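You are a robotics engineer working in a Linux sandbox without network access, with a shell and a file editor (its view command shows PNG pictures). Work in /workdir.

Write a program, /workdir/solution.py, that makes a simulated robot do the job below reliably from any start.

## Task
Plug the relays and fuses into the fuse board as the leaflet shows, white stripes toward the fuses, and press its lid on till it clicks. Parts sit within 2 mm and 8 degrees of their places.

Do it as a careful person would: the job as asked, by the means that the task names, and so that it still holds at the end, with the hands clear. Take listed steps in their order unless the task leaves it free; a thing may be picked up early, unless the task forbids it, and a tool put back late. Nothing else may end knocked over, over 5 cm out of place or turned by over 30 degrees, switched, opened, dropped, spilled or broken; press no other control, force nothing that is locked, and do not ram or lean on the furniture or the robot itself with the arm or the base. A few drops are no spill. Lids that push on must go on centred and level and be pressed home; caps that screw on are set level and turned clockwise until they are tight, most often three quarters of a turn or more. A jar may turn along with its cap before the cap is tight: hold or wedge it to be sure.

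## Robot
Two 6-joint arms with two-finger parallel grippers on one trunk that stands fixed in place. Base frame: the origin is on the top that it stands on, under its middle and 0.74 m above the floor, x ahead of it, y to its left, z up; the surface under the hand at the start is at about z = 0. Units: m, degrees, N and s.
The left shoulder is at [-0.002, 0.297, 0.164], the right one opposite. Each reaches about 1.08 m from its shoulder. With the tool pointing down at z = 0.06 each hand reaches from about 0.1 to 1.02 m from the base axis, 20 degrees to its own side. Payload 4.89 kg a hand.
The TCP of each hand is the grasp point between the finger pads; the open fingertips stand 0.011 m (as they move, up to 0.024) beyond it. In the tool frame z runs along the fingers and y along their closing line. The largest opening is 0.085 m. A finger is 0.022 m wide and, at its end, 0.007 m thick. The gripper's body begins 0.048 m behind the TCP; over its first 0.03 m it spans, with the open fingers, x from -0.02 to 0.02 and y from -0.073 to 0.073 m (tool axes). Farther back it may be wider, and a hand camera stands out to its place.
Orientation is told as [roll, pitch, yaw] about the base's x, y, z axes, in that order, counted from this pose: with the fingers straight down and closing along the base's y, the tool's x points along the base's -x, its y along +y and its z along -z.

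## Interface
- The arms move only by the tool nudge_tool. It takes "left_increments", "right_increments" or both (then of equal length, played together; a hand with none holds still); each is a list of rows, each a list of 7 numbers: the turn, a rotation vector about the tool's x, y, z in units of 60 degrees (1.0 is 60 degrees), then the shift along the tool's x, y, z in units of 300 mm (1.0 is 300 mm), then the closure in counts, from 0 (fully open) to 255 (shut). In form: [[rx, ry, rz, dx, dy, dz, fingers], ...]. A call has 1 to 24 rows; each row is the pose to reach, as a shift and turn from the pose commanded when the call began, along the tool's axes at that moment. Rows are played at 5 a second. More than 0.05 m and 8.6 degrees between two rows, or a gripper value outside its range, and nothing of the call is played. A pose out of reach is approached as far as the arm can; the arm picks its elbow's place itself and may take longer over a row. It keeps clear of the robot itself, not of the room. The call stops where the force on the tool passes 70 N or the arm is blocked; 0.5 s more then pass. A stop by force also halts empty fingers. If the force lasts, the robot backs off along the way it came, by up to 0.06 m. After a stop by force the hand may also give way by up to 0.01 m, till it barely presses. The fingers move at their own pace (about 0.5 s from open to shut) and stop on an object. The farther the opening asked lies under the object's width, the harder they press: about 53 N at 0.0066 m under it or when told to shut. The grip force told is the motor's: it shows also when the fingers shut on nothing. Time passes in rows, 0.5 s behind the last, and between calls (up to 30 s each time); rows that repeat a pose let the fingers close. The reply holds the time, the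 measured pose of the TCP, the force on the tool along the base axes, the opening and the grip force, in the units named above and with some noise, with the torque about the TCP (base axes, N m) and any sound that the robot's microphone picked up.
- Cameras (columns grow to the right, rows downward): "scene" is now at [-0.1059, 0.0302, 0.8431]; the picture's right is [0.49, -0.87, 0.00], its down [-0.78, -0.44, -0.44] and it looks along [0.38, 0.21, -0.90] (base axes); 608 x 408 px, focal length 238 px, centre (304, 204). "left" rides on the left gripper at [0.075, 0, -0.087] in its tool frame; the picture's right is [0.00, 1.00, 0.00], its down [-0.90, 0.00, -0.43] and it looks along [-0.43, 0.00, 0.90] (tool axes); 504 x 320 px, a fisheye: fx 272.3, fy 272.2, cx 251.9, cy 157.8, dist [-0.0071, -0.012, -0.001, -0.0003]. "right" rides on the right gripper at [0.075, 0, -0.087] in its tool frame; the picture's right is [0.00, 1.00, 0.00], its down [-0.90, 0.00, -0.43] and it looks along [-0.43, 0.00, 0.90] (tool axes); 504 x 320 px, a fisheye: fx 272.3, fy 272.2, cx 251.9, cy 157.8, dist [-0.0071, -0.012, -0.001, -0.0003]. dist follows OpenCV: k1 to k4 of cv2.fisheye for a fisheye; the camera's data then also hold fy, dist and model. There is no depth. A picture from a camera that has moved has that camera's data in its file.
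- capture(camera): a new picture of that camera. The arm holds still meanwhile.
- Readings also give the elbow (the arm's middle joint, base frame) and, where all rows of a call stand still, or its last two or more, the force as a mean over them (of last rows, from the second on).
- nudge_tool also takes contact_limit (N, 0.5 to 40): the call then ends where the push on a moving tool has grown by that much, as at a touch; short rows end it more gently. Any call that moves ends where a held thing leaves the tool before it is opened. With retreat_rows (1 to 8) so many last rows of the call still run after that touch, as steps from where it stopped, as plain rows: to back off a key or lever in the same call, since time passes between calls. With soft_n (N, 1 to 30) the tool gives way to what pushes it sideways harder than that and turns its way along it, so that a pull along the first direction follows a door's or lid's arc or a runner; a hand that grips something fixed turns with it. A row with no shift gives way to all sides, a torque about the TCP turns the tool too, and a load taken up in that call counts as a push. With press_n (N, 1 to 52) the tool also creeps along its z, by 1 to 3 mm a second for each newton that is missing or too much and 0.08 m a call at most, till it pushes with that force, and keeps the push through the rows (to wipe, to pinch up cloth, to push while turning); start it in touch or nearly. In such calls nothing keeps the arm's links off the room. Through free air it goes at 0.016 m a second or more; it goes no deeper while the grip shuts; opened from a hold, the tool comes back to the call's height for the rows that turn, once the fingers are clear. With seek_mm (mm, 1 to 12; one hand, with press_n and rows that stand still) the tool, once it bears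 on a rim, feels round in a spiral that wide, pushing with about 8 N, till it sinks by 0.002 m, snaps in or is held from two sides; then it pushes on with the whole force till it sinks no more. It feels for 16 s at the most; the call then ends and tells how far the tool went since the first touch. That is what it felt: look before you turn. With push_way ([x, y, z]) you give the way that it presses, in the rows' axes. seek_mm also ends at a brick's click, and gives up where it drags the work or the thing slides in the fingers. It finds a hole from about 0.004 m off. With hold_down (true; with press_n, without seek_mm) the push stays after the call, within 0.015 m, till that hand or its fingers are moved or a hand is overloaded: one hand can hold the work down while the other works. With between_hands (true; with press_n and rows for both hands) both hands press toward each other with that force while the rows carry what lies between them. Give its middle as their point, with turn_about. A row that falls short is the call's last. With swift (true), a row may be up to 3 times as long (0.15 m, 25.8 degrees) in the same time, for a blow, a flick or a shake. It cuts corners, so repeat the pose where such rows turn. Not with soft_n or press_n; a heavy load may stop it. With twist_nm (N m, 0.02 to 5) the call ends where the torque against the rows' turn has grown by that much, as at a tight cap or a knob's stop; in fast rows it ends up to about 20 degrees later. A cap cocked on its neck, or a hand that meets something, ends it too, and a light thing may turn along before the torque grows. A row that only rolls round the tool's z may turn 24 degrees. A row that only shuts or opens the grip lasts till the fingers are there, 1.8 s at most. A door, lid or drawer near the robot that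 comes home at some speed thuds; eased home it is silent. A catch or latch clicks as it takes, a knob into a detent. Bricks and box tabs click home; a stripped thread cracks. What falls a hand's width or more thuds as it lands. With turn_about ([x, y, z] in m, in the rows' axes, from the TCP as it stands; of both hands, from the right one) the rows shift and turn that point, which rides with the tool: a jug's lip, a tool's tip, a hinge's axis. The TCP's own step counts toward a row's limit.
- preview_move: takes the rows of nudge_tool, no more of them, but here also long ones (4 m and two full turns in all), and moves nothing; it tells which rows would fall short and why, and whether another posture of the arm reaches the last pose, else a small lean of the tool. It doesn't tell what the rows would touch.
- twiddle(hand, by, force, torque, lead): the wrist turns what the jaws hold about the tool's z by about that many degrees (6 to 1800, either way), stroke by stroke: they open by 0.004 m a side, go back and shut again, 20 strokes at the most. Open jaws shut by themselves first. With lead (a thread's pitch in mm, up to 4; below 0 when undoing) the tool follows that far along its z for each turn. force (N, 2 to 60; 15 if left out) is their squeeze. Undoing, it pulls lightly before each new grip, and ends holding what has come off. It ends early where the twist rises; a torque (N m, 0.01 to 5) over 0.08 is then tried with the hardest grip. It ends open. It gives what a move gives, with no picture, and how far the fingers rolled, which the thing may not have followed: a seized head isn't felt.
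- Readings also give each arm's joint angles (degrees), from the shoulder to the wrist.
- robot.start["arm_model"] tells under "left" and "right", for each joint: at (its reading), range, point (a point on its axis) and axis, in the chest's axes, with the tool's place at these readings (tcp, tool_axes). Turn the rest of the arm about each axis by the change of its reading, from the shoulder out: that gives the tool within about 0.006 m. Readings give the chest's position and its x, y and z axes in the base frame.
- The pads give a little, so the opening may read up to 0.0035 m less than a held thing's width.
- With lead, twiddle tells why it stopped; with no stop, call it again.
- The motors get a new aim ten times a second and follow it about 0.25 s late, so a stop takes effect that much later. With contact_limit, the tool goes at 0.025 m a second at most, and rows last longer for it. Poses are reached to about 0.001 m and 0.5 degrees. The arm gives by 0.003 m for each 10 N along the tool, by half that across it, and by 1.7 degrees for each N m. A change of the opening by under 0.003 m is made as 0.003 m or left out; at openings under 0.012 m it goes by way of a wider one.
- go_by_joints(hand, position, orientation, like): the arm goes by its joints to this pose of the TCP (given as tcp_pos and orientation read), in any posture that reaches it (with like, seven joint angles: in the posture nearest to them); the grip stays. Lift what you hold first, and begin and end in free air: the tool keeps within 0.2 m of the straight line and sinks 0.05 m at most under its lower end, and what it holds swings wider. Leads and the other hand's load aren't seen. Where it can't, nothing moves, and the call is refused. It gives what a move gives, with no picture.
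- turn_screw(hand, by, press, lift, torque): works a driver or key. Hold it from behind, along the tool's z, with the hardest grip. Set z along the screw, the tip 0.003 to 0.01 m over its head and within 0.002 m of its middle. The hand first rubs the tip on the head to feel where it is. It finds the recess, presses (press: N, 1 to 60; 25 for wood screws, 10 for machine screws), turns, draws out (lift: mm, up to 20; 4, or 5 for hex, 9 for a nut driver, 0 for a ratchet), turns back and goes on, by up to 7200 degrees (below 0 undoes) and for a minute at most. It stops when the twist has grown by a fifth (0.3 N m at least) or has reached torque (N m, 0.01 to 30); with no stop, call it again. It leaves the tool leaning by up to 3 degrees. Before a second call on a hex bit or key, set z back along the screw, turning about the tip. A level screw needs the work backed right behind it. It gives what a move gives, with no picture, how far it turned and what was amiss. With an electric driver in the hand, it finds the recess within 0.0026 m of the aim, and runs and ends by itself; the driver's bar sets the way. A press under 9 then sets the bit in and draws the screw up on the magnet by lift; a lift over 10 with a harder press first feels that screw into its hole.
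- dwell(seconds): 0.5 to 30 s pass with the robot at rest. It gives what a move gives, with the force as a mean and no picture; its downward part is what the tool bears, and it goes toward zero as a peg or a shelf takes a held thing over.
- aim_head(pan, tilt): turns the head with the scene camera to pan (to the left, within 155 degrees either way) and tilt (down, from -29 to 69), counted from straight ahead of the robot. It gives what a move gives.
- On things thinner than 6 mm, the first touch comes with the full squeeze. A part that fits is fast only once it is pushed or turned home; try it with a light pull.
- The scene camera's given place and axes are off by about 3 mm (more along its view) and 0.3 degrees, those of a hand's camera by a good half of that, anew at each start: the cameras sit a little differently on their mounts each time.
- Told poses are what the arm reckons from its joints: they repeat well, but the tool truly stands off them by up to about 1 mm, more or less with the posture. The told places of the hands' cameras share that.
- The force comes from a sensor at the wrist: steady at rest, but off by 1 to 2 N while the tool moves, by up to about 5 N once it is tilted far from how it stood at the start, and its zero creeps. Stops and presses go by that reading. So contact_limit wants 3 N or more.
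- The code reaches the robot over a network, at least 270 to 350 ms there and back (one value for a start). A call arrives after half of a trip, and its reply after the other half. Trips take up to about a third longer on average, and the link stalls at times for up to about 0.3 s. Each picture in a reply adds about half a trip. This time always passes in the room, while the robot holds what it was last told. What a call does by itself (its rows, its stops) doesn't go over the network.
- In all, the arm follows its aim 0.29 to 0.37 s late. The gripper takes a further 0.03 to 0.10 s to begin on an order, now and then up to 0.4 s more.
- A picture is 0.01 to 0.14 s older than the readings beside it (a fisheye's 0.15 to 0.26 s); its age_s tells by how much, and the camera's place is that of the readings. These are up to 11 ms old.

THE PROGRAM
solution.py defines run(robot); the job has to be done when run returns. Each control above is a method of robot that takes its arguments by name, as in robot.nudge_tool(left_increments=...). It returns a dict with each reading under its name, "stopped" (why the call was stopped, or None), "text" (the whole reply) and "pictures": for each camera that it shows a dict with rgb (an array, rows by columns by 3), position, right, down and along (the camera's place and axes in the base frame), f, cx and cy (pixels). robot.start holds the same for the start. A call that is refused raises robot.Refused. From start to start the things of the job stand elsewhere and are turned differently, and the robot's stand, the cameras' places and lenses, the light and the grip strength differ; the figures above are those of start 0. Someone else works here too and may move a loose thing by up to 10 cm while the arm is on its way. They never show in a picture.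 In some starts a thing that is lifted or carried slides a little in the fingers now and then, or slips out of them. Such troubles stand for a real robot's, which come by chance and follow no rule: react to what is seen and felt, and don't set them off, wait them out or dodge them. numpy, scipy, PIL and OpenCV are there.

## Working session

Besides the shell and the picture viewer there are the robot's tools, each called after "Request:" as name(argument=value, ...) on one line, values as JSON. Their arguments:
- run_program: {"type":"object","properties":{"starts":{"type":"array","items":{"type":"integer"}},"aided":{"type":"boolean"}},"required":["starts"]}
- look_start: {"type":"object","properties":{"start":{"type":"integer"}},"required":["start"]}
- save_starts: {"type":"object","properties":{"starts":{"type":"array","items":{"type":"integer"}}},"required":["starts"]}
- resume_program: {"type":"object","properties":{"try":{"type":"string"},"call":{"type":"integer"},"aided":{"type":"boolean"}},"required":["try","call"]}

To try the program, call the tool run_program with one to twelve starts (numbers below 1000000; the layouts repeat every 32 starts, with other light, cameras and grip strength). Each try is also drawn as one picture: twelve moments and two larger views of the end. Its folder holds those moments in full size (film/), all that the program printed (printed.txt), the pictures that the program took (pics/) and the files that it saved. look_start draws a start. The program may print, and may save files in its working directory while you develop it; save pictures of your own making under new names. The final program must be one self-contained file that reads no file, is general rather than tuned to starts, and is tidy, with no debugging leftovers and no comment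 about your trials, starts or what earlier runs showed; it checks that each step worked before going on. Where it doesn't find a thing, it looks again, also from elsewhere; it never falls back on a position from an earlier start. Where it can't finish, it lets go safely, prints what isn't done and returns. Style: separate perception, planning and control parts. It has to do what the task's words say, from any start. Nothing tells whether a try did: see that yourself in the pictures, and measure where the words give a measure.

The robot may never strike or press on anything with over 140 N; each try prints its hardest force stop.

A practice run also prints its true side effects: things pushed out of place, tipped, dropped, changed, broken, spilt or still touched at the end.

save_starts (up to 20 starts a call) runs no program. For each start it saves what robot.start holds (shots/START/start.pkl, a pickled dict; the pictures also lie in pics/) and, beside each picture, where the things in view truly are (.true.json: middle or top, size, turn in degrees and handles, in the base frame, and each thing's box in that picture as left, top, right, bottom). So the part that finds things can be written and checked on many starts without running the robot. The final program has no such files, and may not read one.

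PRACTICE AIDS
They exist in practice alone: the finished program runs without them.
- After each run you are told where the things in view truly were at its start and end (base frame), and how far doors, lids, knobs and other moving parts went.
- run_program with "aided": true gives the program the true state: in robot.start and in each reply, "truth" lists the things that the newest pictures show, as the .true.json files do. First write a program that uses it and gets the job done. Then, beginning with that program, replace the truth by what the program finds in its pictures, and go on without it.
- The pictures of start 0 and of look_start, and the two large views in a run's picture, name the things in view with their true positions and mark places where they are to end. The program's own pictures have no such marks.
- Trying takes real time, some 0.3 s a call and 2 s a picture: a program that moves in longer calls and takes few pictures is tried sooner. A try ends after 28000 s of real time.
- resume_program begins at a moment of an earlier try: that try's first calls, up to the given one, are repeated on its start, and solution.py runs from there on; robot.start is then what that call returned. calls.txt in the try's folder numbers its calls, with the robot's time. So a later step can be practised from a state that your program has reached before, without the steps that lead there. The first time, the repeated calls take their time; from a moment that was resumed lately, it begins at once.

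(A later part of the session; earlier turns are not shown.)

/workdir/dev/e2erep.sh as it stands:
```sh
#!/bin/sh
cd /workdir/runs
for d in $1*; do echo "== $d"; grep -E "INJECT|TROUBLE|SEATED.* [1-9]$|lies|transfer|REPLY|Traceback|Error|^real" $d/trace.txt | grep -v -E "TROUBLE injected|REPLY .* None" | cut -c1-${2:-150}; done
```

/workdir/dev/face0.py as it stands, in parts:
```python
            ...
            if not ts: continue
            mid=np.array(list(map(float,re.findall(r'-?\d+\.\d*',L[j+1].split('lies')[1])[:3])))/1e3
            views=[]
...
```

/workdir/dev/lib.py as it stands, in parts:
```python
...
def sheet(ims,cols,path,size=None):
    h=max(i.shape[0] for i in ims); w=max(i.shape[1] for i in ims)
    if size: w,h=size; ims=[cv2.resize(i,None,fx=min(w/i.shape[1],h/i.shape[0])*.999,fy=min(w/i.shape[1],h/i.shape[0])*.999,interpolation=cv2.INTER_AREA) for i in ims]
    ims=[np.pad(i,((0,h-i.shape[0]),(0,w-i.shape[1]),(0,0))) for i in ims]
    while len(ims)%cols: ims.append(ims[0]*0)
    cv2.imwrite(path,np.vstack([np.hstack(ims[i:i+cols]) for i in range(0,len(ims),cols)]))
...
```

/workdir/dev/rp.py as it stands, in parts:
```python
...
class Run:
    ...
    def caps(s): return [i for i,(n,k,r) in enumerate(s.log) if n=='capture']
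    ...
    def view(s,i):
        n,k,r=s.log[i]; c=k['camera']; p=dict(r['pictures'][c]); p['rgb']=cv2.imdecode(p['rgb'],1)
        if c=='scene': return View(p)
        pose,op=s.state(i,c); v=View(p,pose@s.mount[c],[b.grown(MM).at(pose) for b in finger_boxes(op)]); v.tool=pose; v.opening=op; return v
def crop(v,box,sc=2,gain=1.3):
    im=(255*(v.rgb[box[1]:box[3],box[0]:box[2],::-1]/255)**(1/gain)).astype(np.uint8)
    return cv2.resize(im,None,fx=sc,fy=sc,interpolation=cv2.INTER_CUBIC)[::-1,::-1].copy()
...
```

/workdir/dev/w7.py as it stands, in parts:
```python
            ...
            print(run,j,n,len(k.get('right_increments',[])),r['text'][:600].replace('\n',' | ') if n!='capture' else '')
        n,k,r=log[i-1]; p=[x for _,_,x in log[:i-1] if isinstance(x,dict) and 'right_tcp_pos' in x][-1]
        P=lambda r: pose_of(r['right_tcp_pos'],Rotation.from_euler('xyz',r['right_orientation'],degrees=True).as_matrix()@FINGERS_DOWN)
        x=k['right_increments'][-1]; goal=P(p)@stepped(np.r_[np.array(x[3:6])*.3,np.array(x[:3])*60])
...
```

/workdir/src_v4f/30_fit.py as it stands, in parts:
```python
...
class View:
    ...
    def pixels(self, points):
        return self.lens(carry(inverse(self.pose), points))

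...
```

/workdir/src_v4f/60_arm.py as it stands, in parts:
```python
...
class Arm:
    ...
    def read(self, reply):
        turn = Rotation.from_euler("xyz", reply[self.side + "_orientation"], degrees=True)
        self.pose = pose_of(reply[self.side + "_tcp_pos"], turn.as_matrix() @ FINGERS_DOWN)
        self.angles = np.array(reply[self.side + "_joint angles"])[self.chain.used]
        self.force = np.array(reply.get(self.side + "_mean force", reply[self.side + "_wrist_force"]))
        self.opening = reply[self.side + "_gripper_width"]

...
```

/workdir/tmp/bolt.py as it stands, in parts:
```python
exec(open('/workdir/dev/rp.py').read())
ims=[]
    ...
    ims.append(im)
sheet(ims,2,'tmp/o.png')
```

Request:
run_program(starts=[161,164,166,169,170,171,172,173], aided=true)

```text
start 161: the program ran to its end; ended at 1301 s after 915 calls; force stops 0; side effects: none; picture: runs/043_start161/film.png
truly, at the start (base frame, m): large blue fuse middle [0.207, -0.232, 0.022], turned -83.0 degrees; large yellow fuse middle [0.262, -0.187, 0.022], turned -83.0 degrees; large red fuse middle [0.198, -0.157, 0.022], turned -83.0 degrees; large green fuse middle [0.272, -0.262, 0.022], turned -83.0 degrees; large orange fuse middle [0.202, -0.194, 0.022], turned -83.0 degrees; small yellow fuse middle [0.267, -0.224, 0.021], turned -83.0 degrees; small red fuse middle [0.212, -0.27, 0.021], turned -83.0 degrees; small blue fuse middle [0.257, -0.149, 0.021], turned -83.0 degrees; black relay middle [0.01, 0.169, 0.026], turned -87.0 degrees; grey relay middle [0.067, 0.232, 0.026], turned -87.0 degrees; green relay middle [0.007, 0.229, 0.026], turned -87.0 degrees; black relay middle [0.07, 0.172, 0.026], turned -87.0 degrees; clear lid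 middle [0.212, 0.261, 0.032], turned -68.0 degrees; fuse board leaflet middle [0.463, -0.025, 0.133], turned -103.0 degrees; fuse block middle [0.235, -0.209, 0.009], turned -83.0 degrees
truly, at the end (base frame, m): large blue fuse middle [0.207, -0.233, 0.022], turned -83.0 degrees; large yellow fuse middle [0.157, 0.049, 0.044], turned 90.0 degrees; large red fuse middle [0.157, 0.026, 0.044], turned -90.0 degrees; large green fuse middle [0.157, 0.003, 0.045], turned -90.0 degrees; large orange fuse middle [0.157, -0.02, 0.045], turned -90.0 degrees; black relay middle [0.207, 0.066, 0.048], turned -90.0 degrees; grey relay middle [0.207, 0.022, 0.048], turned -90.0 degrees; green relay middle [0.207, -0.022, 0.048], turned -90.0 degrees; black relay middle [0.207, -0.066, 0.048], turned -90.0 degrees; clear lid middle [0.212, 0.261, 0.032], turned -68.0 degrees; relay block middle [0.038, 0.201, 0.009], turned -87.0 degrees; fuse block middle [0.235, -0.21, 0.009], turned -83.0 degrees; fuse board leaflet middle [0.463, -0.025, 0.133], turned -103.0 degrees
t.name}", self.fill, socket) for socket in sockets]
               ~~~~~~~~~~~~^^^^^^^^^^^^^^^^^^^^^^^^^^^^^^^^^^^^^^^^^
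  File "solution.py", line 1901, in attempt
    step(*arguments)
    ~~~~^^^^^^^^^^^^
  File "solution.py", line 1993, in fill
    raise SystemError('enough')
SystemError: enough

start 164: the program ran to its end; ended at 820 s after 470 calls; force stops 0; side effects: none; picture: runs/043_start164/film.png
truly, at the start (base frame, m): large blue fuse middle [0.026, -0.198, 0.022], turned -108.0 degrees; large yellow fuse middle [0.095, -0.181, 0.022], turned -108.0 degrees; large red fuse middle [0.05, -0.126, 0.022], turned -108.0 degrees; large green fuse middle [0.071, -0.253, 0.022], turned -108.0 degrees; large orange fuse middle [0.038, -0.162, 0.022], turned -108.0 degrees; small yellow fuse middle [0.083, -0.217, 0.021], turned -108.0 degrees; small blue fuse middle [0.107, -0.145, 0.021], turned -108.0 degrees; black relay middle [0.047, 0.125, 0.026], turned -86.0 degrees; grey relay middle [0.102, 0.189, 0.026], turned -86.0 degrees; green relay middle [0.042, 0.185, 0.026], turned -86.0 degrees; black relay middle [0.107, 0.129, 0.026], turned -86.0 degrees; clear lid middle [0.286, 0.224, 0.032], turned -97.0 degrees; fuse board leaflet middle [0.501, -0.096, 0.133], turned -82.0 degrees
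truly, at the end (base frame, m): large blue fuse middle [0.157, 0.072, 0.045], turned -90.0 degrees; large yellow fuse middle [0.157, 0.049, 0.045], turned -90.0 degrees; large red fuse middle [0.157, 0.026, 0.044], turned -90.0 degrees; large green fuse middle [0.157, 0.003, 0.045], turned 90.0 degrees; large orange fuse middle [0.157, -0.02, 0.045], turned -90.0 degrees; small yellow fuse middle [0.157, -0.041, 0.043], turned -90.0 degrees; small red fuse middle [0.157, -0.06, 0.043], turned -90.0 degrees; small blue fuse middle [0.157, -0.079, 0.043], turned -90.0 degrees; black relay middle [0.207, 0.066, 0.048], turned -90.0 degrees; grey relay middle [0.207, 0.022, 0.048], turned -90.0 degrees; green relay middle [0.207, -0.022, 0.048], turned -90.0 degrees; black relay middle [0.207, -0.066, 0.048], turned -90.0 degrees; clear lid middle [0.18, 0.0, 0.064], turned -90.0 degrees

start 166: the program ran to its end; ended at 1737 s after 795 calls; force stops 0; side effects: none; picture: runs/043_start166/film.png
truly, at the start (base frame, m): large blue fuse middle [0.018, -0.201, 0.022], turned -94.0 degrees; large yellow fuse middle [0.081, -0.167, 0.022], turned -94.0 degrees; large red fuse middle [0.023, -0.126, 0.022], turned -94.0 degrees; large green fuse middle [0.076, -0.243, 0.022], turned -94.0 degrees; large orange fuse middle [0.021, -0.164, 0.022], turned -94.0 degrees; small yellow fuse middle [0.078, -0.205, 0.021], turned -94.0 degrees; small red fuse middle [0.016, -0.239, 0.021], turned -94.0 degrees; small blue fuse middle [0.083, -0.129, 0.021], turned -94.0 degrees; black relay middle [0.008, 0.147, 0.026], turned -92.0 degrees; grey relay middle [0.07, 0.205, 0.026], turned -92.0 degrees; green relay middle [0.01, 0.207, 0.026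], turned -92.0 degrees; black relay middle [0.068, 0.145, 0.026], turned -92.0 degrees; clear lid middle [0.238, 0.193, 0.032], turned -88.0 degrees; fuse board leaflet middle [0.433, -0.073, 0.133], turned -96.0 degrees
truly, at the end (base frame, m): large blue fuse middle [0.157, 0.022, 0.044], turned -90.0 degrees; large yellow fuse middle [0.157, -0.001, 0.045], turned -90.0 degrees; large red fuse middle [0.157, -0.024, 0.045], turned -90.0 degrees; large green fuse middle [0.157, -0.047, 0.044], turned -90.0 degrees; large orange fuse middle [0.157, -0.07, 0.044], turned -90.0 degrees; small yellow fuse middle [0.157, -0.091, 0.043], turned -90.0 degrees; small red fuse middle [0.157, -0.11, 0.043], turned -90.0 degrees; small blue fuse middle [0.157, -0.129, 0.043], turned -90.0 degrees; black relay middle [0.207, 0.016, 0.048], turned -90.0 degrees; grey relay middle [0.207, -0.028, 0.048], turned -90.0 degrees; green relay middle [0.207, -0.072, 0.048], turned -90.0 degrees; black relay middle [0.207, -0.116, 0.048], turned -90.0 degrees; clear lid middle [0.18, -0.05, 0.064], turned -90.0 degrees

start 169: the program ran to its end; ended at 912 s after 488 calls; force stops 0; side effects: none; picture: runs/043_start169/film.png
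truly, at the start (base frame, m): large blue fuse middle [0.183, -0.261, 0.022], turned -54.0 degrees; large yellow fuse middle [0.209, -0.195, 0.022], turned -54.0 degrees; large red fuse middle [0.138, -0.2, 0.022], turned -54.0 degrees; large green fuse middle [0.254, -0.256, 0.022], turned -54.0 degrees; large orange fuse middle [0.16, -0.23, 0.022], turned -54.0 degrees; small yellow fuse middle [0.231, -0.226, 0.021], turned -54.0 degrees; small red fuse middle [0.205, -0.292, 0.021], turned -54.0 degrees; small blue fuse middle [0.186, -0.164, 0.021], turned -54.0 degrees; black relay middle [0.017, 0.155, 0.026], turned -123.0 degrees; grey relay middle [0.1, 0.172, 0.026], turned -123.0 degrees; green relay middle [0.05, 0.205, 0.026], turned -123.0 degrees; black relay middle [0.067, 0.122, 0.026], turned -123.0 degrees; clear lid middle [0.254, 0.271, 0.032], turned -76.0 degrees; fuse board leaflet middle [0.484, -0.012, 0.133], turned -87.0 degrees; fuse block middle [0.196, -0.228, 0.009], turned -54.0 degrees
truly, at the end (base frame, m): large blue fuse middle [0.157, 0.072, 0.045], turned -90.0 degrees; large yellow fuse middle [0.157, 0.049, 0.044], turned -90.0 degrees; large red fuse middle [0.157, 0.026, 0.044], turned -90.0 degrees; large green fuse middle [0.157, 0.003, 0.045], turned -90.0 degrees; large orange fuse middle [0.157, -0.02, 0.044], turned -90.0 degrees; small yellow fuse middle [0.157, -0.041, 0.043], turned -90.0 degrees; small red fuse middle [0.157, -0.06, 0.043], turned -90.0 degrees; small blue fuse middle [0.157, -0.079, 0.043], turned -90.0 degrees; black relay middle [0.207, 0.066, 0.048], turned -90.0 degrees; grey relay middle [0.207, 0.022, 0.048], turned -90.0 degrees; green relay middle [0.207, -0.022, 0.048], turned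 -90.0 degrees; black relay middle [0.207, -0.066, 0.048], turned -90.0 degrees; clear lid middle [0.18, 0.0, 0.064], turned -90.0 degrees

start 170: the program ran to its end; ended at 1881 s after 951 calls; force stops 0; side effects: none; picture: runs/043_start170/film.png
truly, at the start (base frame, m): large blue fuse middle [0.198, -0.309, 0.022], turned -95.0 degrees; large yellow fuse middle [0.261, -0.277, 0.022], turned -95.0 degrees; large red fuse middle [0.205, -0.233, 0.022], turned -95.0 degrees; large green fuse middle [0.254, -0.352, 0.022], turned -95.0 degrees; large orange fuse middle [0.201, -0.271, 0.022], turned -95.0 degrees; small yellow fuse middle [0.257, -0.314, 0.021], turned -95.0 degrees; small red fuse middle [0.194, -0.347, 0.021], turned -95.0 degrees; small blue fuse middle [0.264, -0.239, 0.021], turned -95.0 degrees; black relay middle [0.034, 0.135, 0.026], turned -114.0 degrees; grey relay middle [0.113, 0.166, 0.026], turned -114.0 degrees; green relay middle [0.058, 0.19, 0.026], turned -114.0 degrees; black relay middle [0.089, 0.111, 0.026], turned -114.0 degrees; clear lid middle [0.252, 0.271, 0.032], turned -101.0 degrees; fuse board leaflet middle [0.482, 0.018, 0.133], turned -98.0 degrees; fuse block middle [0.229, -0.293, 0.009], turned -95.0 degrees
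truly, at the end (base frame, m): large blue fuse middle [0.157, 0.072, 0.045], turned -90.0 degrees; large yellow fuse middle [0.157, 0.049, 0.045], turned -90.0 degrees; large green fuse middle [0.157, 0.003, 0.045], turned -90.0 degrees; large orange fuse middle [0.157, -0.02, 0.044], turned -90.0 degrees; small red fuse middle [0.08, -0.216, 0.003], turned 91.0 degrees; small blue fuse middle [0.158, -0.081, 0.043], turned 82.0 degrees; black relay middle [0.207, 0.066, 0.048], turned -90.0 degrees; grey relay middle [0.207, 0.022, 0.048], turned -90.0 degrees; green relay middle [0.207, -0.022, 0.048], turned -90.0 degrees; black relay middle [0.159, -0.049, 0.054], turned 102.0 degrees; clear lid middle [0.252, 0.271, 0.032], turned -101.0 degrees
Not done: the HORN relay (it is nowhere to be seen).
Not done: the small 15 A fuse (it is no longer where it was).
t.name}", self.fill, socket) for socket in sockets]
               ~~~~~~~~~~~~^^^^^^^^^^^^^^^^^^^^^^^^^^^^^^^^^^^^^^^^^
  File "solution.py", line 1901, in attempt
    step(*arguments)
    ~~~~^^^^^^^^^^^^
  File "solution.py", line 1993, in fill
    raise SystemError('enough')
SystemError: enough

start 171: the program ran to its end; ended at 1194 s after 903 calls; force stops 0; side effects: none; picture: runs/043_start171/film.png
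truly, at the start (base frame, m): large blue fuse middle [0.125, -0.259, 0.022], turned -124.0 degrees; large yellow fuse middle [0.196, -0.261, 0.022], turned -124.0 degrees; large red fuse middle [0.167, -0.196, 0.022], turned -124.0 degrees; large green fuse middle [0.153, -0.324, 0.022], turned -124.0 degrees; large orange fuse middle [0.146, -0.228, 0.022], turned -124.0 degrees; small yellow fuse middle [0.174, -0.293, 0.021], turned -124.0 degrees; small red fuse middle [0.103, -0.291, 0.021], turned -124.0 degrees; small blue fuse middle [0.217, -0.23, 0.021], turned -124.0 degrees; black relay middle [0.066, 0.214, 0.026], turned -94.0 degrees; grey relay middle [0.13, 0.269, 0.026], turned -94.0 degrees; green relay middle [0.07, 0.274, 0.026], turned -94.0 degrees; black relay middle [0.126, 0.21, 0.026], turned -94.0 degrees; clear lid middle [0.243, 0.259, 0.032], turned -89.0 degrees; fuse board leaflet middle [0.466, -0.046, 0.133], turned -83.0 degrees; fuse block middle [0.16, -0.26, 0.009], turned -124.0 degrees
truly, at the end (base frame, m): large blue fuse middle [0.157, 0.072, 0.044], turned -90.0 degrees; large yellow fuse middle [0.157, 0.049, 0.045], turned -90.0 degrees; large red fuse middle [0.157, 0.026, 0.044], turned -90.0 degrees; large green fuse middle [0.157, 0.003, 0.044], turned -90.0 degrees; large orange fuse middle [0.157, -0.02, 0.044], turned -90.0 degrees; small yellow fuse middle [0.157, -0.041, 0.043], turned -90.0 degrees; small red fuse middle [0.157, -0.06, 0.043], turned -90.0 degrees; small blue fuse middle [0.157, -0.079, 0.043], turned -90.0 degrees; black relay middle [0.207, 0.066, 0.048], turned -90.0 degrees; grey relay middle [0.207, 0.022, 0.048], turned -90.0 degrees; green relay middle [0.207, -0.022, 0.048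], turned -90.0 degrees; black relay middle [0.207, -0.066, 0.048], turned -90.0 degrees; clear lid middle [0.243, 0.259, 0.032], turned -89.0 degrees
t.name}", self.fill, socket) for socket in sockets]
               ~~~~~~~~~~~~^^^^^^^^^^^^^^^^^^^^^^^^^^^^^^^^^^^^^^^^^
  File "solution.py", line 1901, in attempt
    step(*arguments)
    ~~~~^^^^^^^^^^^^
  File "solution.py", line 1993, in fill
    raise SystemError('enough')
SystemError: enough

start 172: the program ran to its end; ended at 1726 s after 930 calls; force stops 0; side effects: none; picture: runs/043_start172/film.png
truly, at the start (base frame, m): large blue fuse middle [0.037, -0.192, 0.022], turned -93.0 degrees; large yellow fuse middle [0.099, -0.157, 0.022], turned -93.0 degrees; large red fuse middle [0.041, -0.116, 0.022], turned -93.0 degrees; large green fuse middle [0.095, -0.233, 0.022], turned -93.0 degrees; large orange fuse middle [0.039, -0.154, 0.022], turned -93.0 degrees; small yellow fuse middle [0.097, -0.195, 0.021], turned -93.0 degrees; small blue fuse middle [0.101, -0.12, 0.021], turned -93.0 degrees; black relay middle [0.024, 0.205, 0.026], turned -76.0 degrees; green relay middle [0.01, 0.264, 0.026], turned -76.0 degrees; black relay middle [0.082, 0.22, 0.026], turned -76.0 degrees; clear lid middle [0.27, 0.274, 0.032], turned -58.0 degrees; fuse board leaflet middle [0.39, -0.08, 0.133], turned -82.0 degrees
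truly, at the end (base frame, m): large blue fuse middle [0.037, -0.192, 0.022], turned -93.0 degrees; large yellow fuse middle [0.099, -0.157, 0.022], turned -93.0 degrees; large red fuse middle [0.302, 0.216, 0.046], turned 2.0 degrees; large green fuse middle [0.157, 0.003, 0.045], turned -90.0 degrees; large orange fuse middle [0.157, -0.02, 0.045], turned -90.0 degrees; small yellow fuse middle [0.097, -0.195, 0.021], turned -93.0 degrees; small red fuse middle [0.035, -0.23, 0.021], turned -93.0 degrees; small blue fuse middle [0.101, -0.12, 0.021], turned -93.0 degrees; black relay middle [0.207, 0.066, 0.048], turned -90.0 degrees; grey relay middle [0.207, 0.022, 0.048], turned -90.0 degrees; green relay middle [0.207, -0.022, 0.048], turned -90.0 degrees; black relay middle [0.207, -0.066, 0.048], turned -90.0 degrees; clear lid middle [0.27, 0.274, 0.032], turned -58.0 degrees
t.name}", self.fill, socket) for socket in sockets]
               ~~~~~~~~~~~~^^^^^^^^^^^^^^^^^^^^^^^^^^^^^^^^^^^^^^^^^
  File "solution.py", line 1901, in attempt
    step(*arguments)
    ~~~~^^^^^^^^^^^^
  File "solution.py", line 1993, in fill
    raise SystemError('enough')
SystemError: enough

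start 173: the program ran to its end; ended at 2000 s after 996 calls; force stops 0; side effects: none; picture: runs/043_start173/film.png
truly, at the start (base frame, m): large blue fuse middle [0.054, -0.199, 0.022], turned -62.0 degrees; large yellow fuse middle [0.089, -0.138, 0.022], turned -62.0 degrees; large red fuse middle [0.019, -0.132, 0.022], turned -62.0 degrees; large green fuse middle [0.125, -0.205, 0.022], turned -62.0 degrees; large orange fuse middle [0.036, -0.166, 0.022], turned -62.0 degrees; small yellow fuse middle [0.107, -0.171, 0.021], turned -62.0 degrees; black relay middle [0.069, 0.154, 0.026], turned -92.0 degrees; grey relay middle [0.131, 0.212, 0.026], turned -92.0 degrees; green relay middle [0.071, 0.214, 0.026], turned -92.0 degrees; black relay middle [0.129, 0.152, 0.026], turned -92.0 degrees; clear lid middle [0.25, 0.258, 0.032], turned -85.0 degrees; fuse board leaflet middle [0.462, -0.125, 0.133], turned -70.0 degrees
truly, at the end (base frame, m): large blue fuse middle [0.065, -0.024, 0.004], turned -10.0 degrees; large yellow fuse middle [0.157, 0.049, 0.044], turned -90.0 degrees; large red fuse middle [0.157, 0.026, 0.044], turned -90.0 degrees; large green fuse middle [0.157, 0.003, 0.045], turned -90.0 degrees; large orange fuse middle [0.157, -0.02, 0.044], turned -90.0 degrees; small yellow fuse middle [0.107, -0.171, 0.021], turned -62.0 degrees; small red fuse middle [0.072, -0.233, 0.021], turned -62.0 degrees; small blue fuse middle [0.072, -0.104, 0.021], turned -62.0 degrees; black relay middle [0.207, 0.066, 0.048], turned -90.0 degrees; grey relay middle [0.207, 0.022, 0.048], turned -90.0 degrees; green relay middle [0.207, -0.022, 0.048], turned -90.0 degrees; black relay middle [0.207, -0.066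, 0.048], turned -90.0 degrees; clear lid middle [0.251, 0.26, 0.032], turned -85.0 degrees
Not done: the large 60 A fuse (it is nowhere to be seen).
t.name}", self.fill, socket) for socket in sockets]
               ~~~~~~~~~~~~^^^^^^^^^^^^^^^^^^^^^^^^^^^^^^^^^^^^^^^^^
  File "solution.py", line 1901, in attempt
    step(*arguments)
    ~~~~^^^^^^^^^^^^
  File "solution.py", line 1993, in fill
    raise SystemError('enough')
SystemError: enough
```

```bash
cd /workdir; for s in 161 171 172 166 170; do sh dev/e2erep.sh 043_start$s 100 | grep -v "REPLY\|Traceback\|SystemError"; done; for s in 161 166 170 171 172 173; do awk '{print $4}' runs/043_start$s/calls.txt | sort | uniq -c | tr '\n' ' '; echo; done
```

```text
== 043_start161
[37] INJECT drop black 0.0280 0.518 3 [0.08 0.14 0.13]
[160] lies [10.86 68.21 14.  ] [-1. -0.  0.]
[181] transfer [  47. -210.   14.] [ 0. -1.  0.] 45.000
[199] lies [  60. -210.   14.] [ 0. -1.  0.]
[202] transfer [  60. -210.   11.] [0. 0. 1.] 45.000
[204] TROUBLE the right arm fell short
[285] lies [  59.55 -210.35   14.  ] [-0. -1.  0.]
[508] transfer [226.62 193.44  58.  ] [-1.  0.  0.] 45.000
[524] lies [239.62 193.44  58.  ] [-1.  0.  0.]
[533] transfer [  60. -210.   11.] [0. 0. 1.] 45.000
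[536] TROUBLE it is no longer where it was
[605] lies [220.93 187.13  58.  ] [-1. -0.  0.]
[614] transfer [  60. -210.   11.] [0. 0. 1.] 45.000
[632] lies [  60. -210.   24.] [0. 0. 1.]
[656] SEATED START relay 3
[797] INJECT drop yellow 0.0292 0.750 6 [ 0.2  -0.04  0.14]
[852] lies [354.02  22.28   4.45] [ 0. -1.  0.]
[856] transfer [  70.8  -210.      4.45] [ 0. -1.  0.] 0.0000
[872] lies [  60.   -210.      4.45] [ 0. -1.  0.]
[874] transfer [ 197.68 -157.28   18.  ] [-0. -0.  1.] 59.998
[897] lies [ 197.68 -157.28   28.8 ] [-0. -0.  1.]
[915] SEATED large 20 A fuse 1
real 1905 s
== 043_start171
[37] INJECT drop black 0.0280 0.360 2 [0.1  0.19 0.13]
[107] SEATED START relay 1
[310] INJECT drop red 0.0191 0.255 1 [ 0.1  -0.29  0.12]
[454] lies [  96.2  -302.21   19.32] [0.09 0.98 0.15]
[458] TROUBLE the arm can't get a grip on it where it fell
[632] lies [  95.55 -303.65   17.38] [ 0.   -0.87  0.49]
[636] TROUBLE the arm can't get a grip on it where it fell
[820] lies [  96.46 -302.2    19.66] [-0.01  0.98  0.21]
[824] transfer [  54.   -210.      2.55] [0. 1. 0.] 0.0000
[840] lies [  60.   -210.      2.55] [0. 1. 0.]
[842] transfer [ 167.24 -196.23   18.  ] [-0. -0.  1.] 30.002
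[860] lies [ 167.24 -196.23   24.  ] [-0. -0.  1.]
[878] SEATED small 10 A fuse 3
real 1733 s
== 043_start172
[38] INJECT drop black 0.0280 0.774 5 [0.16 0.12 0.13]
[100] lies [170.81 159.12  14.  ] [-1.  0. -0.]
[102] transfer [ 200. -280.   11.] [0. 0. 1.] 60.000
[113] TROUBLE stopped in row 3 (right hand): the arm was blocked; the commanded pose is now the meas
[116] TROUBLE stopped in row 16 (right hand): the held thing left the tool; the commanded pose is no
[197] lies [ 152.09 -218.28   19.67] [0. 1. 0.]
[264] transfer [ 190.81 -200.81   14.  ] [0. 1. 0.] 30.000
[282] lies [ 200. -210.   14.] [0. 1. 0.]
[284] transfer [ 200. -280.   11.] [0. 0. 1.] 45.000
[300] lies [ 200. -280.   24.] [0. 0. 1.]
[336] SEATED START relay 3
[460] INJECT drop red 0.0292 0.361 2 [ 0.07 -0.09  0.13]
[520] lies [ 83.49 -38.65   4.45] [-0. -1. -0.]
[582] transfer [298.14 217.59  48.45] [ 0. -1.  0.] 15.000
[599] lies [308.94 217.59  48.45] [ 0. -1.  0.]
[601] transfer [  41.52 -115.97   18.  ] [ 0. -0.  1.] 29.999
[609] TROUBLE there is no clear way for the arm
[683] lies [309.14 216.57  45.85] [-0.02  1.    0.04]
[692] TROUBLE the arm can't get a grip on it where it fell
[760] lies [309.26 216.69  45.8 ] [-0.   -1.    0.09]
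[768] TROUBLE the arm can't get a grip on it where it fell
[827] lies [309.4  217.32  48.45] [-0. -1.  0.]
[834] transfer [  41.33 -116.09   18.  ] [ 0. -0.  1.] 29.999
[842] TROUBLE there is no clear way for the arm
[916] lies [308.65 216.52  44.6 ] [-0.05 -1.    0.04]
[925] TROUBLE the arm can't get a grip on it where it fell
real 2478 s
== 043_start166
[103] INJECT drop black 0.0280 0.884 10 [ 0.2  -0.07  0.14]
[175] TROUBLE it is nowhere to be seen
[222] TROUBLE it is nowhere to be seen
[296] TROUBLE it is nowhere to be seen
[356] TROUBLE it is nowhere to be seen
[403] TROUBLE it is nowhere to be seen
[475] lies [ 152.61 -111.89   54.18] [-0.  1. -0.]
[492] transfer [ 270. -293.   14.] [0. 1. 0.] 0.0000
[509] lies [ 270. -280.   14.] [0. 1. 0.]
[516] transfer [ 200. -280.   11.] [0. 0. 1.] 45.000
[533] lies [ 200. -280.   24.] [0. 0. 1.]
[559] SEATED HORN relay 6
[696] INJECT drop red 0.0191 0.285 1 [ 0.02 -0.24  0.12]
[743] SEATED small 10 A fuse 1
real 2938 s
== 043_start170
[101] INJECT drop black 0.0280 0.849 5 [ 0.18 -0.01  0.13]
[143] TROUBLE it is nowhere to be seen
[184] TROUBLE it is nowhere to be seen
[231] TROUBLE it is nowhere to be seen
[269] TROUBLE it is nowhere to be seen
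[310] TROUBLE it is nowhere to be seen
[364] TROUBLE it is nowhere to be seen
[494] TROUBLE the left arm fell short
[495] TROUBLE the left arm fell short
[517] TROUBLE it is no longer where it was
[534] TROUBLE it is no longer where it was
[559] TROUBLE it is no longer where it was
[579] TROUBLE it is no longer where it was
[599] TROUBLE it is no longer where it was
[624] INJECT drop red 0.0191 0.719 6 [ 0.18 -0.18  0.13]
[679] lies [ 201.   -170.57    2.55] [ 0. -1. -0.]
[683] transfer [  54.   -210.      2.55] [ 0. -1.  0.] 0.0000
[699] lies [  60.   -210.      2.55] [ 0. -1.  0.]
[702] transfer [ 204.57 -234.14   18.  ] [-0. -0.  1.] 29.999
[729] TROUBLE it does not find its way in
[796] lies [  59.85 -210.21    2.55] [ 0.  1. -0.]
[798] transfer [ 204.72 -234.32   18.  ] [ 0. -0.  1.] 30.001
[816] lies [ 204.72 -234.32   24.  ] [ 0. -0.  1.]
[825] TROUBLE the left arm fell short
[826] TROUBLE the left arm fell short
[890] lies [ 103.85 -166.07    2.55] [ 0.  1. -0.]
[894] transfer [  54.   -210.      2.55] [0. 1. 0.] 0.0000
[911] lies [  60.   -210.      2.55] [0. 1. 0.]
[913] transfer [ 205.   -234.36   18.  ] [ 0. -0.  1.] 30.002
[931] lies [ 205.   -234.36   24.  ] [ 0. -0.  1.]
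[941] TROUBLE the left arm fell short
[942] TROUBLE the left arm fell short
real 3582 s
      5 aim_head     117 capture     324 nudge_tool     469 preview_move 
      8 aim_head     159 capture     393 nudge_tool     235 preview_move 
     14 aim_head     194 capture     471 nudge_tool     272 preview_move 
      6 aim_head     111 capture     299 nudge_tool     487 preview_move 
      7 aim_head     155 capture     403 nudge_tool     365 preview_move 
      9 aim_head     205 capture     429 nudge_tool     353 preview_move 
```

```bash
cd /workdir/runs; for d in $(ls -d 0[2-4]*_start* | sort); do [ -f $d/trace.txt ] || continue; n=$(grep -c "TROUBLE.*\(left the tool\|slipped out\)" $d/trace.txt); [ $n -gt 0 ] && echo -n "$d:$n "; done; echo; ls -d 0[2-4]*_start* | while read d; do [ -f $d/trace.txt ] && echo ${d#*start}; done | sort -un | wc -l; sed -n '/^\[100\]/,/^\[117\]/p' 043_start172/trace.txt | cut -c1-330; sed -n '/^\[816\]/,/^\[827\]/p' 043_start170/trace.txt | cut -c1-130;  sed -n '/^\[702\]/,/^\[729\]/p' 043_start170/trace.txt | cut -c1-130 | grep push
```

```text
027_start82:1 038_start129:1 038_start134:1 039_start144:1 041_start151:1 041_start152:3 041_start155:2 041_start156:1 042_start161:1 042_start162:1 043_start172:1 
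118
[100] stray 1.468
[100] free, level 1.457 1.458
[100] lies [170.81 159.12  14.  ] [-1.  0. -0.]
[102] transfer [ 200. -280.   11.] [0. 0. 1.] 60.000
[102] hold black 30.000 -172.952
[105] measure black [ 0.    0.21 -0.13  0.07 -0.   -0.  ] 0.993 0.661
[106] settle [-0.27 -0.35  0.24]
[107] push 2 -1.200 [ 1.64 -1.06 -0.28] False
[113] REPLY nudge_tool stopped in row 3 (right hand): the arm was blocked; the commanded pose is now the measured one ['stopped in row 3 (right hand): the arm was blocked; the commanded pose is now the measured one']
[113] TROUBLE stopped in row 3 (right hand): the arm was blocked; the commanded pose is now the measured one
[116] REPLY nudge_tool stopped in row 16 (right hand): the held thing left the tool; the commanded pose is now the measured one ['stopped in row 16 (right hand): the held thing left the tool; the commanded pose is now the measured one']
[116] TROUBLE stopped in row 16 (right hand): the held thing left the tool; the commanded pose is now the measured one
[125] sweep 0.764
[125] box 0.611
[125] sweep 0.801
[125] box 0.724
[125] sweep 0.683
[125] box 0.411
[125] sweep 0.870
[125] box 1.000
[125] sweep 0.783
[125] box 0.855
[137] measure black [-1.46  1.04  1.   -0.   -0.   -1.34] 0.223 0.298
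[144] locate [ 45.78 241.75] 13.566 0.746
[144] scores [0.01 0.99 0.8  0.46]
[144] parts [('green', 28, 14), ('black', 28, 14), ('grey', 28, 14)]
[151] measure black [ 0.37 -0.1   0.    0.    0.   -0.29] 0.655 0.562
[172] patch [ 150. -210.   23.] 1.725
[197] stray 1.048
[197] free, level 0.882 0.778
[197] lies [ 152.09 -218.28   19.67] [0. 1. 0.]
[264] transfer [ 190.81 -200.81   14.  ] [0. 1. 0.] 30.000
[264] hold black 30.000 14.242
[268] measure black [-1.13  0.    3.79 -0.    0.88  0.  ] 0.483 0.602
[270] settle [-0.02  0.47  0.07]
[271] push 2 -0.800 [ 2.05 -1.26  0.13] False
[277] slide 6.500 0.757
[278] settle [-0.44 -0.09 -0.35]
[279] push 2 -0.800 [ 1.59 -1.29  0.61] False
[282] lies [ 200. -210.   14.] [0. 1. 0.]
[284] transfer [ 200. -280.   11.] [0. 0. 1.] 45.000
[284] hold black 45.000 135.000
[287] measure black [ 0.17 -0.    0.1   0.    0.24 -0.  ] 0.971 0.708
[288] settle [ 0.61 -0.41 -0.66]
[289] push 2 -0.600 [0.82 0.57 0.26] False
[295] slide 1.500 0.702
[296] settle [-0.4   0.2   0.28]
[297] push 2 0.300 [ 1.74 -1.92  3.79] False
[300] lies [ 200. -280.   24.] [0. 0. 1.]
[317] calibrate [-0.05  0.21 -0.    0.03  0.1   0.17 -0.72 -0.81 -2.33 -0.08 -0.04 -0.01] 0.966
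[317] calibrate [-0.17 -0.55 -0.    0.03  0.09 -0.02 -0.72 -0.8  -2.34 -0.08 -0.04 -0.01] 0.966
[317] calibrate [-4.17 -0.55 -0.    0.03  0.1  -0.02 -0.72 -0.8  -2.34 -0.08 -0.04 -0.01] 0.966
[317] calibrate [ 3.83 -0.55 -0.    0.03  0.09 -0.02 -0.72 -0.8  -2.34 -0.08 -0.04 -0.01] 0.966
[317] calibrate [-0.17 -4.55 -0.    0.03  0.1  -0.02 -0.72 -0.8  -2.34 -0.08 -0.04 -0.01] 0.966
[317] calibrate [-0.17  3.45 -0.    0.03  0.1  -0.02 -0.72 -0.8  -2.34 -0.08 -0.04 -0.01] 0.966
[318] hold black 0.0000 -90.000
[321] measure black [ 0.07 -0.42 -0.   -0.    0.    0.21] 0.971 0.692
[322] settle [ 0.57 -0.32  0.27]
[327] slide 1.500 0.396
[328] settle [-0.27 -0.22 -0.09]
[329] push 12 -1.700 [-2.36  1.7   7.24] False
[330] push 22 -1.700 [-4.15  3.87 17.27] False
[331] push 18 2.900 [-5.45  5.99 26.05] True
[332] push 28 2.800 [-7.82  8.81 36.96] True
[336] measure black [-0.1  -0.3   0.    0.    0.   -0.78] 0.727 0.379
[336] SEATED START relay 3
[336] step the FAN relay
[341] hold grey 0.0006 103.566
[344] measure grey [ 0.36 -0.05 -0.    0.    0.   -0.15] 0.799 0.455
[345] settle [0.57 0.79 0.17]
[346] settle [ 0.07 -0.71  0.17]
[352] slide -2.000 0.397
[353] settle [0.18 0.31 0.77]
[354] push 12 -1.600 [-0.16 -4.8   8.88] False
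[355] push 22 -2.000 [-1.69 -7.11 17.21] False
[356] push 18 1.900 [-3.69 -7.06 27.25] True
[357] push 28 1.900 [-4.48 -8.08 33.51] True
[361] measure grey [ 0.27  0.63  0.   -0.    0.    0.13] 0.568 0.572
[361] SEATED FAN relay 0
[361] step the PUMP relay
[362] hold green 0.0006 103.566
[365] measure green [ 0.45 -0.31 -0.   -0.    0.   -0.03] 0.820 0.699
[366] settle [-0.21 -0.12 -0.03]
[371] slide -0.500 0.701
[372] settle [-0.68 -0.05  0.23]
[373] settle [-0.68 -0.05  0.23]
[375] push 12 -2.500 [ 0.73 -2.62  5.42] False
[376] push 22 -2.800 [ 0.82 -2.01 14.76] False
[377] push 18 1.300 [-0.85 -4.5  23.74] True
[378] push 28 -0.200 [-0.82 -9.5  28.65] True
[382] measure green [ 0.29  0.64  0.    0.   -0.    0.18] 0.626 0.716
[382] SEATED PUMP relay 0
[382] step the HORN relay
[383] hold black 0.0006 103.566
[386] measure black [ 0.52  0.3  -0.    0.    0.   -0.18] 0.842 0.660
[387] settle [0.11 0.14 0.57]
[392] slide 1.000 0.511
[393] settle [-0.54 -0.12 -0.82]
[394] push 12 -2.700 [-0.38 -0.81  5.5 ] False
[395] push 22 -2.600 [-2.24 -2.91 15.22] False
[396] push 18 0.500 [-4.24 -5.68 22.44] True
[400] measure black [ 0.68  0.4  -0.   -0.   -0.    0.3 ] 0.784 0.472
[400] SEATED HORN relay 0
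[400] step looking over the bench
[405] sweep 0.827
[405] box 1.000
[405] sweep 0.872
[405] box 1.000
[405] sweep 0.871
[405] box 1.000
[405] sweep 0.871
[405] box 1.000
[405] sweep 0.872
[405] box 1.000
[405] sweep 0.924
[405] step the large 40 A fuse
[414] locate [  68.37 -174.6 ] -3.134 0.972
[414] scores [0.93 0.77 0.96 0.82 0.88 0.98 0.97 0.88]
[414] parts [('red', 19, -3), ('blue', 29, -3), ('orange', 29, -3), ('red', 29, -3), ('green', 29, -3), ('yellow', 19, -3), ('yellow', 29, -3), ('blue', 19, -3)]
[415] hold orange 0.0012 -93.134
[418] measure orange [ 0.13 -0.49 -0.   -0.    0.    0.03] 0.602 0.434
[419] settle [0.16 0.61 0.18]
[424] slide 0.500 0.581
[425] settle [ 0.18 -0.54 -0.35]
[426] push 12 -2.700 [-0.43  0.32  3.63] False
[427] push 22 -4.100 [-1.03  1.06  9.17] False
[428] push 18 0.300 [ 1.7   3.07 16.7 ] True
[432] measure orange [ 0.31 -0.5  -0.   -0.    0.    0.28] 0.855 0.691
[432] SEATED large 40 A fuse 0
[432] step the large 30 A fuse
[433] hold green 0.0012 -93.134
[436] measure green [-0.03 -0.52 -0.   -0.   -0.    0.16] 0.675 0.719
[437] settle [ 0.35 -0.68 -0.22]
[438] settle [-0.55  0.02 -0.12]
[443] slide 1.000 0.747
[444] settle [ 0.19 -0.02 -0.17]
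[445] push 12 -2.300 [ 0.78 -1.74  3.15] False
[446] push 22 -4.100 [-0.83 -1.39  9.42] False
[447] push 18 0.300 [-1.23  0.37 18.2 ] True
[451] measure green [ 0.68 -0.42  0.    0.   -0.    0.17] 0.735 0.702
[451] SEATED large 30 A fuse 0
[451] step the large 50 A fuse
[452] hold red 0.0012 -93.134
[455] measure red [ 0.11 -0.12 -0.   -0.    0.    0.32] 0.651 0.701
[456] settle [ 0.03  0.53 -0.02]
[460] INJECT drop red 0.0292 0.361 2 [ 0.07 -0.09  0.13]
[460] TROUBLE injected
[465] sweep 0.825
[465] box 1.000
[465] sweep 0.869
[465] box 1.000
[465] sweep 0.885
[465] box 1.000
[465] sweep 0.885
[465] box 1.000
[465] sweep 0.869
[465] box 1.000
[465] sweep 0.946
[474] measure red [ 0.16 -0.74 12.7   0.   -0.    0.06] 0.273 0.132
[486] locate [  68.34 -174.53] -3.151 0.953
[486] scores [0.91 0.82 0.   0.   0.   0.99 0.98 0.87]
[486] parts [('red', 19, -3), ('blue', 29, -3), ('yellow', 19, -3), ('yellow', 29, -3), ('blue', 19, -3)]
[507] patch [ 85. -45.   4.] 1.660
[520] stray 1.504
[520] free, level 1.503 1.403
[520] lies [ 83.49 -38.65   4.45] [-0. -1. -0.]
[582] transfer [298.14 217.59  48.45] [ 0. -1.  0.] 15.000
[582] hold red 15.000 134.746
[586] measure red [-0.95  0.    0.39 -0.    0.01 -0.  ] 0.679 0.796
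[587] settle [ 0.19 -0.11 -0.24]
[588] push 2 -0.600 [ 0.16 -1.28 -1.31] False
[594] slide -0.500 0.826
[595] settle [0.09 0.24 0.32]
[596] push 2 -1.400 [ 0.63 -0.34 -0.81] False
[599] lies [308.94 217.59  48.45] [ 0. -1.  0.]
[601] transfer [  41.52 -115.97   18.  ] [ 0. -0.  1.] 29.999
[601] hold red 60.000 -0.0000
[604] measure red [ 0.47  0.    0.91  0.    0.7  -0.  ] 0.482 0.799
[605] settle [ 0.51 -0.11  0.31]
[606] push 2 -0.400 [-0.68 -1.23 -2.66] False
[609] TROUBLE there is no clear way for the arm
[613] slide -0.500 0.783
[614] settle [ 0.3 -0.  -0.2]
[615] push 2 -0.0000 [-1.28 -1.28 -1.  ] False
[625] sweep 0.814
[625] box 1.000
[625] sweep 0.892
[625] box 1.000
[625] sweep 0.875
[625] box 1.000
[625] sweep 0.875
[625] box 1.000
[625] sweep 0.892
[625] box 1.000
[625] sweep 0.937
[633] measure red [ 0.16 -0.44 11.72  0.    0.    0.12] 0.273 0.126
[645] locate [  68.54 -174.64] -3.016 0.916
[645] scores [0.93 0.74 0.   0.   0.   0.99 0.98 0.77]
[645] parts [('red', 19, -3), ('blue', 29, -3), ('yellow', 19, -3), ('yellow', 29, -3), ('blue', 19, -3)]
[670] patch [310. 220.  44.] 1.777
[683] stray 1.579
[683] free, level 1.571 1.266
[683] lies [309.14 216.57  45.85] [-0.02  1.    0.04]
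[692] TROUBLE the arm can't get a grip on it where it fell
[699] sweep 0.742
[699] box 0.620
[699] sweep 0.871
[699] box 0.987
[699] sweep 0.868
[699] box 1.000
[699] sweep 0.868
[699] box 1.000
[699] sweep 0.871
[699] box 0.987
[710] measure red [ 0.13 -0.81 12.7  -0.   -0.    0.21] 0.283 0.131
[722] locate [  68.34 -174.57] -3.128 0.943
[722] scores [0.92 0.81 0.   0.   0.   1.   0.98 0.79]
[722] parts [('red', 19, -3), ('blue', 29, -3), ('yellow', 19, -3), ('yellow', 29, -3), ('blue', 19, -3)]
[747] patch [310. 220.  44.] 1.674
[760] stray 1.599
[760] free, level 1.593 1.250
[760] lies [309.26 216.69  45.8 ] [-0.   -1.    0.09]
[768] TROUBLE the arm can't get a grip on it where it fell
[771] sweep 0.836
[771] box 0.722
[771] sweep 0.866
[771] box 1.000
[771] sweep 0.900
[771] box 0.978
[771] sweep 0.900
[771] box 0.978
[771] sweep 0.866
[771] box 1.000
[778] measure red [ 0.22 -0.69 11.72  0.    0.    0.33] 0.283 0.131
[789] locate [  68.18 -174.64] -3.116 0.945
[789] scores [0.92 0.81 0.   0.   0.   0.97 0.98 0.87]
[789] parts [('red', 19, -3), ('blue', 29, -3), ('yellow', 19, -3), ('yellow', 29, -3), ('blue', 19, -3)]
[814] patch [310. 220.  44.] 1.734
[827] stray 1.503
[827] free, level 1.478 1.295
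[827] lies [309.4  217.32  48.45] [-0. -1.  0.]
[834] transfer [  41.33 -116.09   18.  ] [ 0. -0.  1.] 29.999
[834] hold red 60.000 -0.0065
[837] measure red [ 0.59  0.   -0.15  0.   -0.35  0.  ] 0.530 0.793
[838] settle [-0.29 -0.11  0.21]
[839] push 2 -1.300 [-0.47 -0.93 -3.47] False
[842] TROUBLE there is no clear way for the arm
[846] slide 0.500 0.781
[847] settle [ 0.3  -0.01  0.3 ]
[848] push 2 0.300 [-1.68 -0.49  0.5 ] False
[858] sweep 0.808
[858] box 1.000
[858] sweep 0.871
[858] box 1.000
[858] sweep 0.869
[858] box 1.000
[858] sweep 0.869
[858] box 1.000
[858] sweep 0.871
[858] box 1.000
[858] sweep 0.939
[866] measure red [-0.08 -0.41 11.72  0.   -0.    0.06] 0.258 0.130
[878] locate [  68.25 -174.55] -3.114 0.954
[878] scores [0.89 0.83 0.   0.   0.   0.99 0.98 0.86]
[878] parts [('red', 19, -3), ('blue', 29, -3), ('yellow', 19, -3), ('yellow', 29, -3), ('blue', 19, -3)]
[903] patch [310. 220.  44.] 1.754
[916] stray 1.692
[916] free, level 1.696 1.196
[916] lies [308.65 216.52  44.6 ] [-0.05 -1.    0.04]
[925] TROUBLE the arm can't get a grip on it where it fell
[930] sweep 0.809
[930] box 1.000
[930] sweep 0.872
[930] box 1.000
[930] sweep 0.870
[930] box 1.000
[930] sweep 0.870
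[930] box 1.000
[930] sweep 0.872
[930] box 1.000
[930] sweep 0.941
Traceback (most recent call last):
  File "solution.py", line 1960, in run
    _run(_Recorder(robot))
    ~~~~^^^^^^^^^^^^^^^^^^
  File "solution.py", line 1927, in run
    Job(robot).run()
    ~~~~~~~~~~~~~~^^
  File "solution.py", line 1922, in run
    filled += [self.attempt(f"the {socket.name}", self.fill, socket) for socket in sockets]
               ~~~~~~~~~~~~^^^^^^^^^^^^^^^^^^^^^^^^^^^^^^^^^^^^^^^^^
  File "solution.py", line 1901, in attempt
    step(*arguments)
    ~~~~^^^^^^^^^^^^
  File "solution.py", line 1993, in fill
    raise SystemError('enough')
SystemError: enough

real 2478 s
[816] lies [ 204.72 -234.32   24.  ] [ 0. -0.  1.]
[817] hold red 0.0015 -95.076
[820] measure red [-1.01 -0.34  0.   -0.   -0.   -0.02] 0.796 0.729
[821] settle [ 0.08 -0.17  0.06]
[825] TROUBLE the left arm fell short
[826] TROUBLE the left arm fell short
[827] REPLY nudge_tool stopped in row 1 (left hand): the force on the tool changed by as much as was asked; the commanded pose now
[708] push 2 -0.200 [ 0.98 -1.9   0.6 ] False
[716] push 12 0.400 [-3.35  2.32 11.67] False
[719] push 12 0.200 [-3.59  3.2  10.83] False
[722] push 12 0.400 [-2.86  2.51 12.02] False
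[725] push 12 0.400 [-3.65  3.5  10.75] False
[728] push 12 0.400 [-3.34  2.61  8.92] False
```

```bash
cd /workdir; cat > tmp/d172.py <<'EOF'
exec(open('/workdir/dev/rp.py').read())
import re
r=Run('043_start172')
for i in (111,112):
    n,k,rep=r.log[i]
    if n=='nudge_tool': print(i,len(list(k.values())[0]),rep['right_tcp_pos'],rep['right_orientation'],rep['right_wrist_force'],rep['right_joint angles'],rep['right_elbow'])
for name,lo,hi in (('043_start166',104,475),('043_start170',102,365)):
    r=Run(name); T=[t for i in r.caps() if lo<i<hi for t in r.log[i][2]['truth'] if t['name']=='black relay' and abs(t['centre'][0]-.207)>.004]
    c=np.array(T[-1]['centre']); print(name,c,T[-1].get('tilt'))
    L=[l for l in r.trace if l.startswith('[') and lo<int(l[1:l.index(']')])<=hi and (' patch ' in l or ' stray ' in l or 'TROUBLE' in l)]
    rank=0
    for j,l in enumerate(L):
        if 'TROUBLE' in l: rank=0; print('  --'); continue
        if ' patch ' in l:
            rank+=1; v=list(map(float,re.findall(r'-?\d+\.\d*',l)))
            if np.linalg.norm(np.array(v[:2])-c[:2]*1e3)<35: print('  ',rank,l,L[j+1] if j+1<len(L) and 'stray' in L[j+1] else '')
    ims=[]
    for i in [i for i in r.caps() if lo<i<hi and r.log[i][1]['camera']!='scene']:
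        v=r.view(i); px=v.pixels(c[None])[0].astype(int)
        if 50<px[0]<450 and 50<px[1]<270 and len(ims)<6 and v.tool[2,3]>0.13: ims.append(crop(v,(px[0]-50,px[1]-50,px[0]+50,px[1]+50),2,1.8))
    sheet(ims,6,'tmp/o_%s.png'%name[-3:])
cv2.imwrite('tmp/o.png',np.vstack([cv2.imread('tmp/o_%s.png'%n) for n in ('166','170')]))
EOF
python tmp/d172.py 2>&1 | cut -c1-200 | head -40
```

```text
111 24 [0.2094, -0.269, 0.1177] [0.5, 60.0, 45.3] [3.4, -1.4, 0.1] [26.5, 7.5, 0.0, 124.2, 73.1, 105.7, -9.7] [0.1069, -0.3891, 0.5849]
112 4 [0.2104, -0.2686, 0.0829] [0.4, 60.5, 45.2] [3.6, -1.6, -0.4] [26.5, 12.1, 0.0, 126.0, 78.9, 105.8, -9.4] [0.136, -0.3739, 0.58]
043_start166 [ 0.155 -0.106  0.054] 90
  --
   7 [222] patch [ 135. -120.   44.] 0.0000 
  --
   9 [269] patch [ 145. -115.   56.] 1.167 [282] stray 1.200
   11 [282] patch [175. -90.  56.] 0.859 
  --
   14 [356] patch [ 145. -125.   56.] 0.891 
   15 [356] patch [180. -95.  56.] 0.830 
  --
   14 [403] patch [ 145. -120.   56.] 0.861 
  --
   9 [461] patch [ 145. -110.   56.] 1.326 [475] stray 1.265
043_start170 [ 0.159 -0.051  0.054] 90
   14 [143] patch [175. -20.  44.] 0.0000 
  --
   5 [184] patch [150. -70.  56.] 0.789 
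  --
   8 [231] patch [150. -65.  44.] 0.686 
   9 [231] patch [190. -50.  56.] 0.688 
   14 [231] patch [170. -25.  56.] 0.652 
  --
   13 [269] patch [175. -20.  44.] 0.0000 
  --
   9 [310] patch [175. -20.  56.] 0.688 
   12 [310] patch [140. -60.  44.] 0.0000 
  --
   9 [351] patch [150. -55.  56.] 1.246 [364] stray 0.979
  --
```

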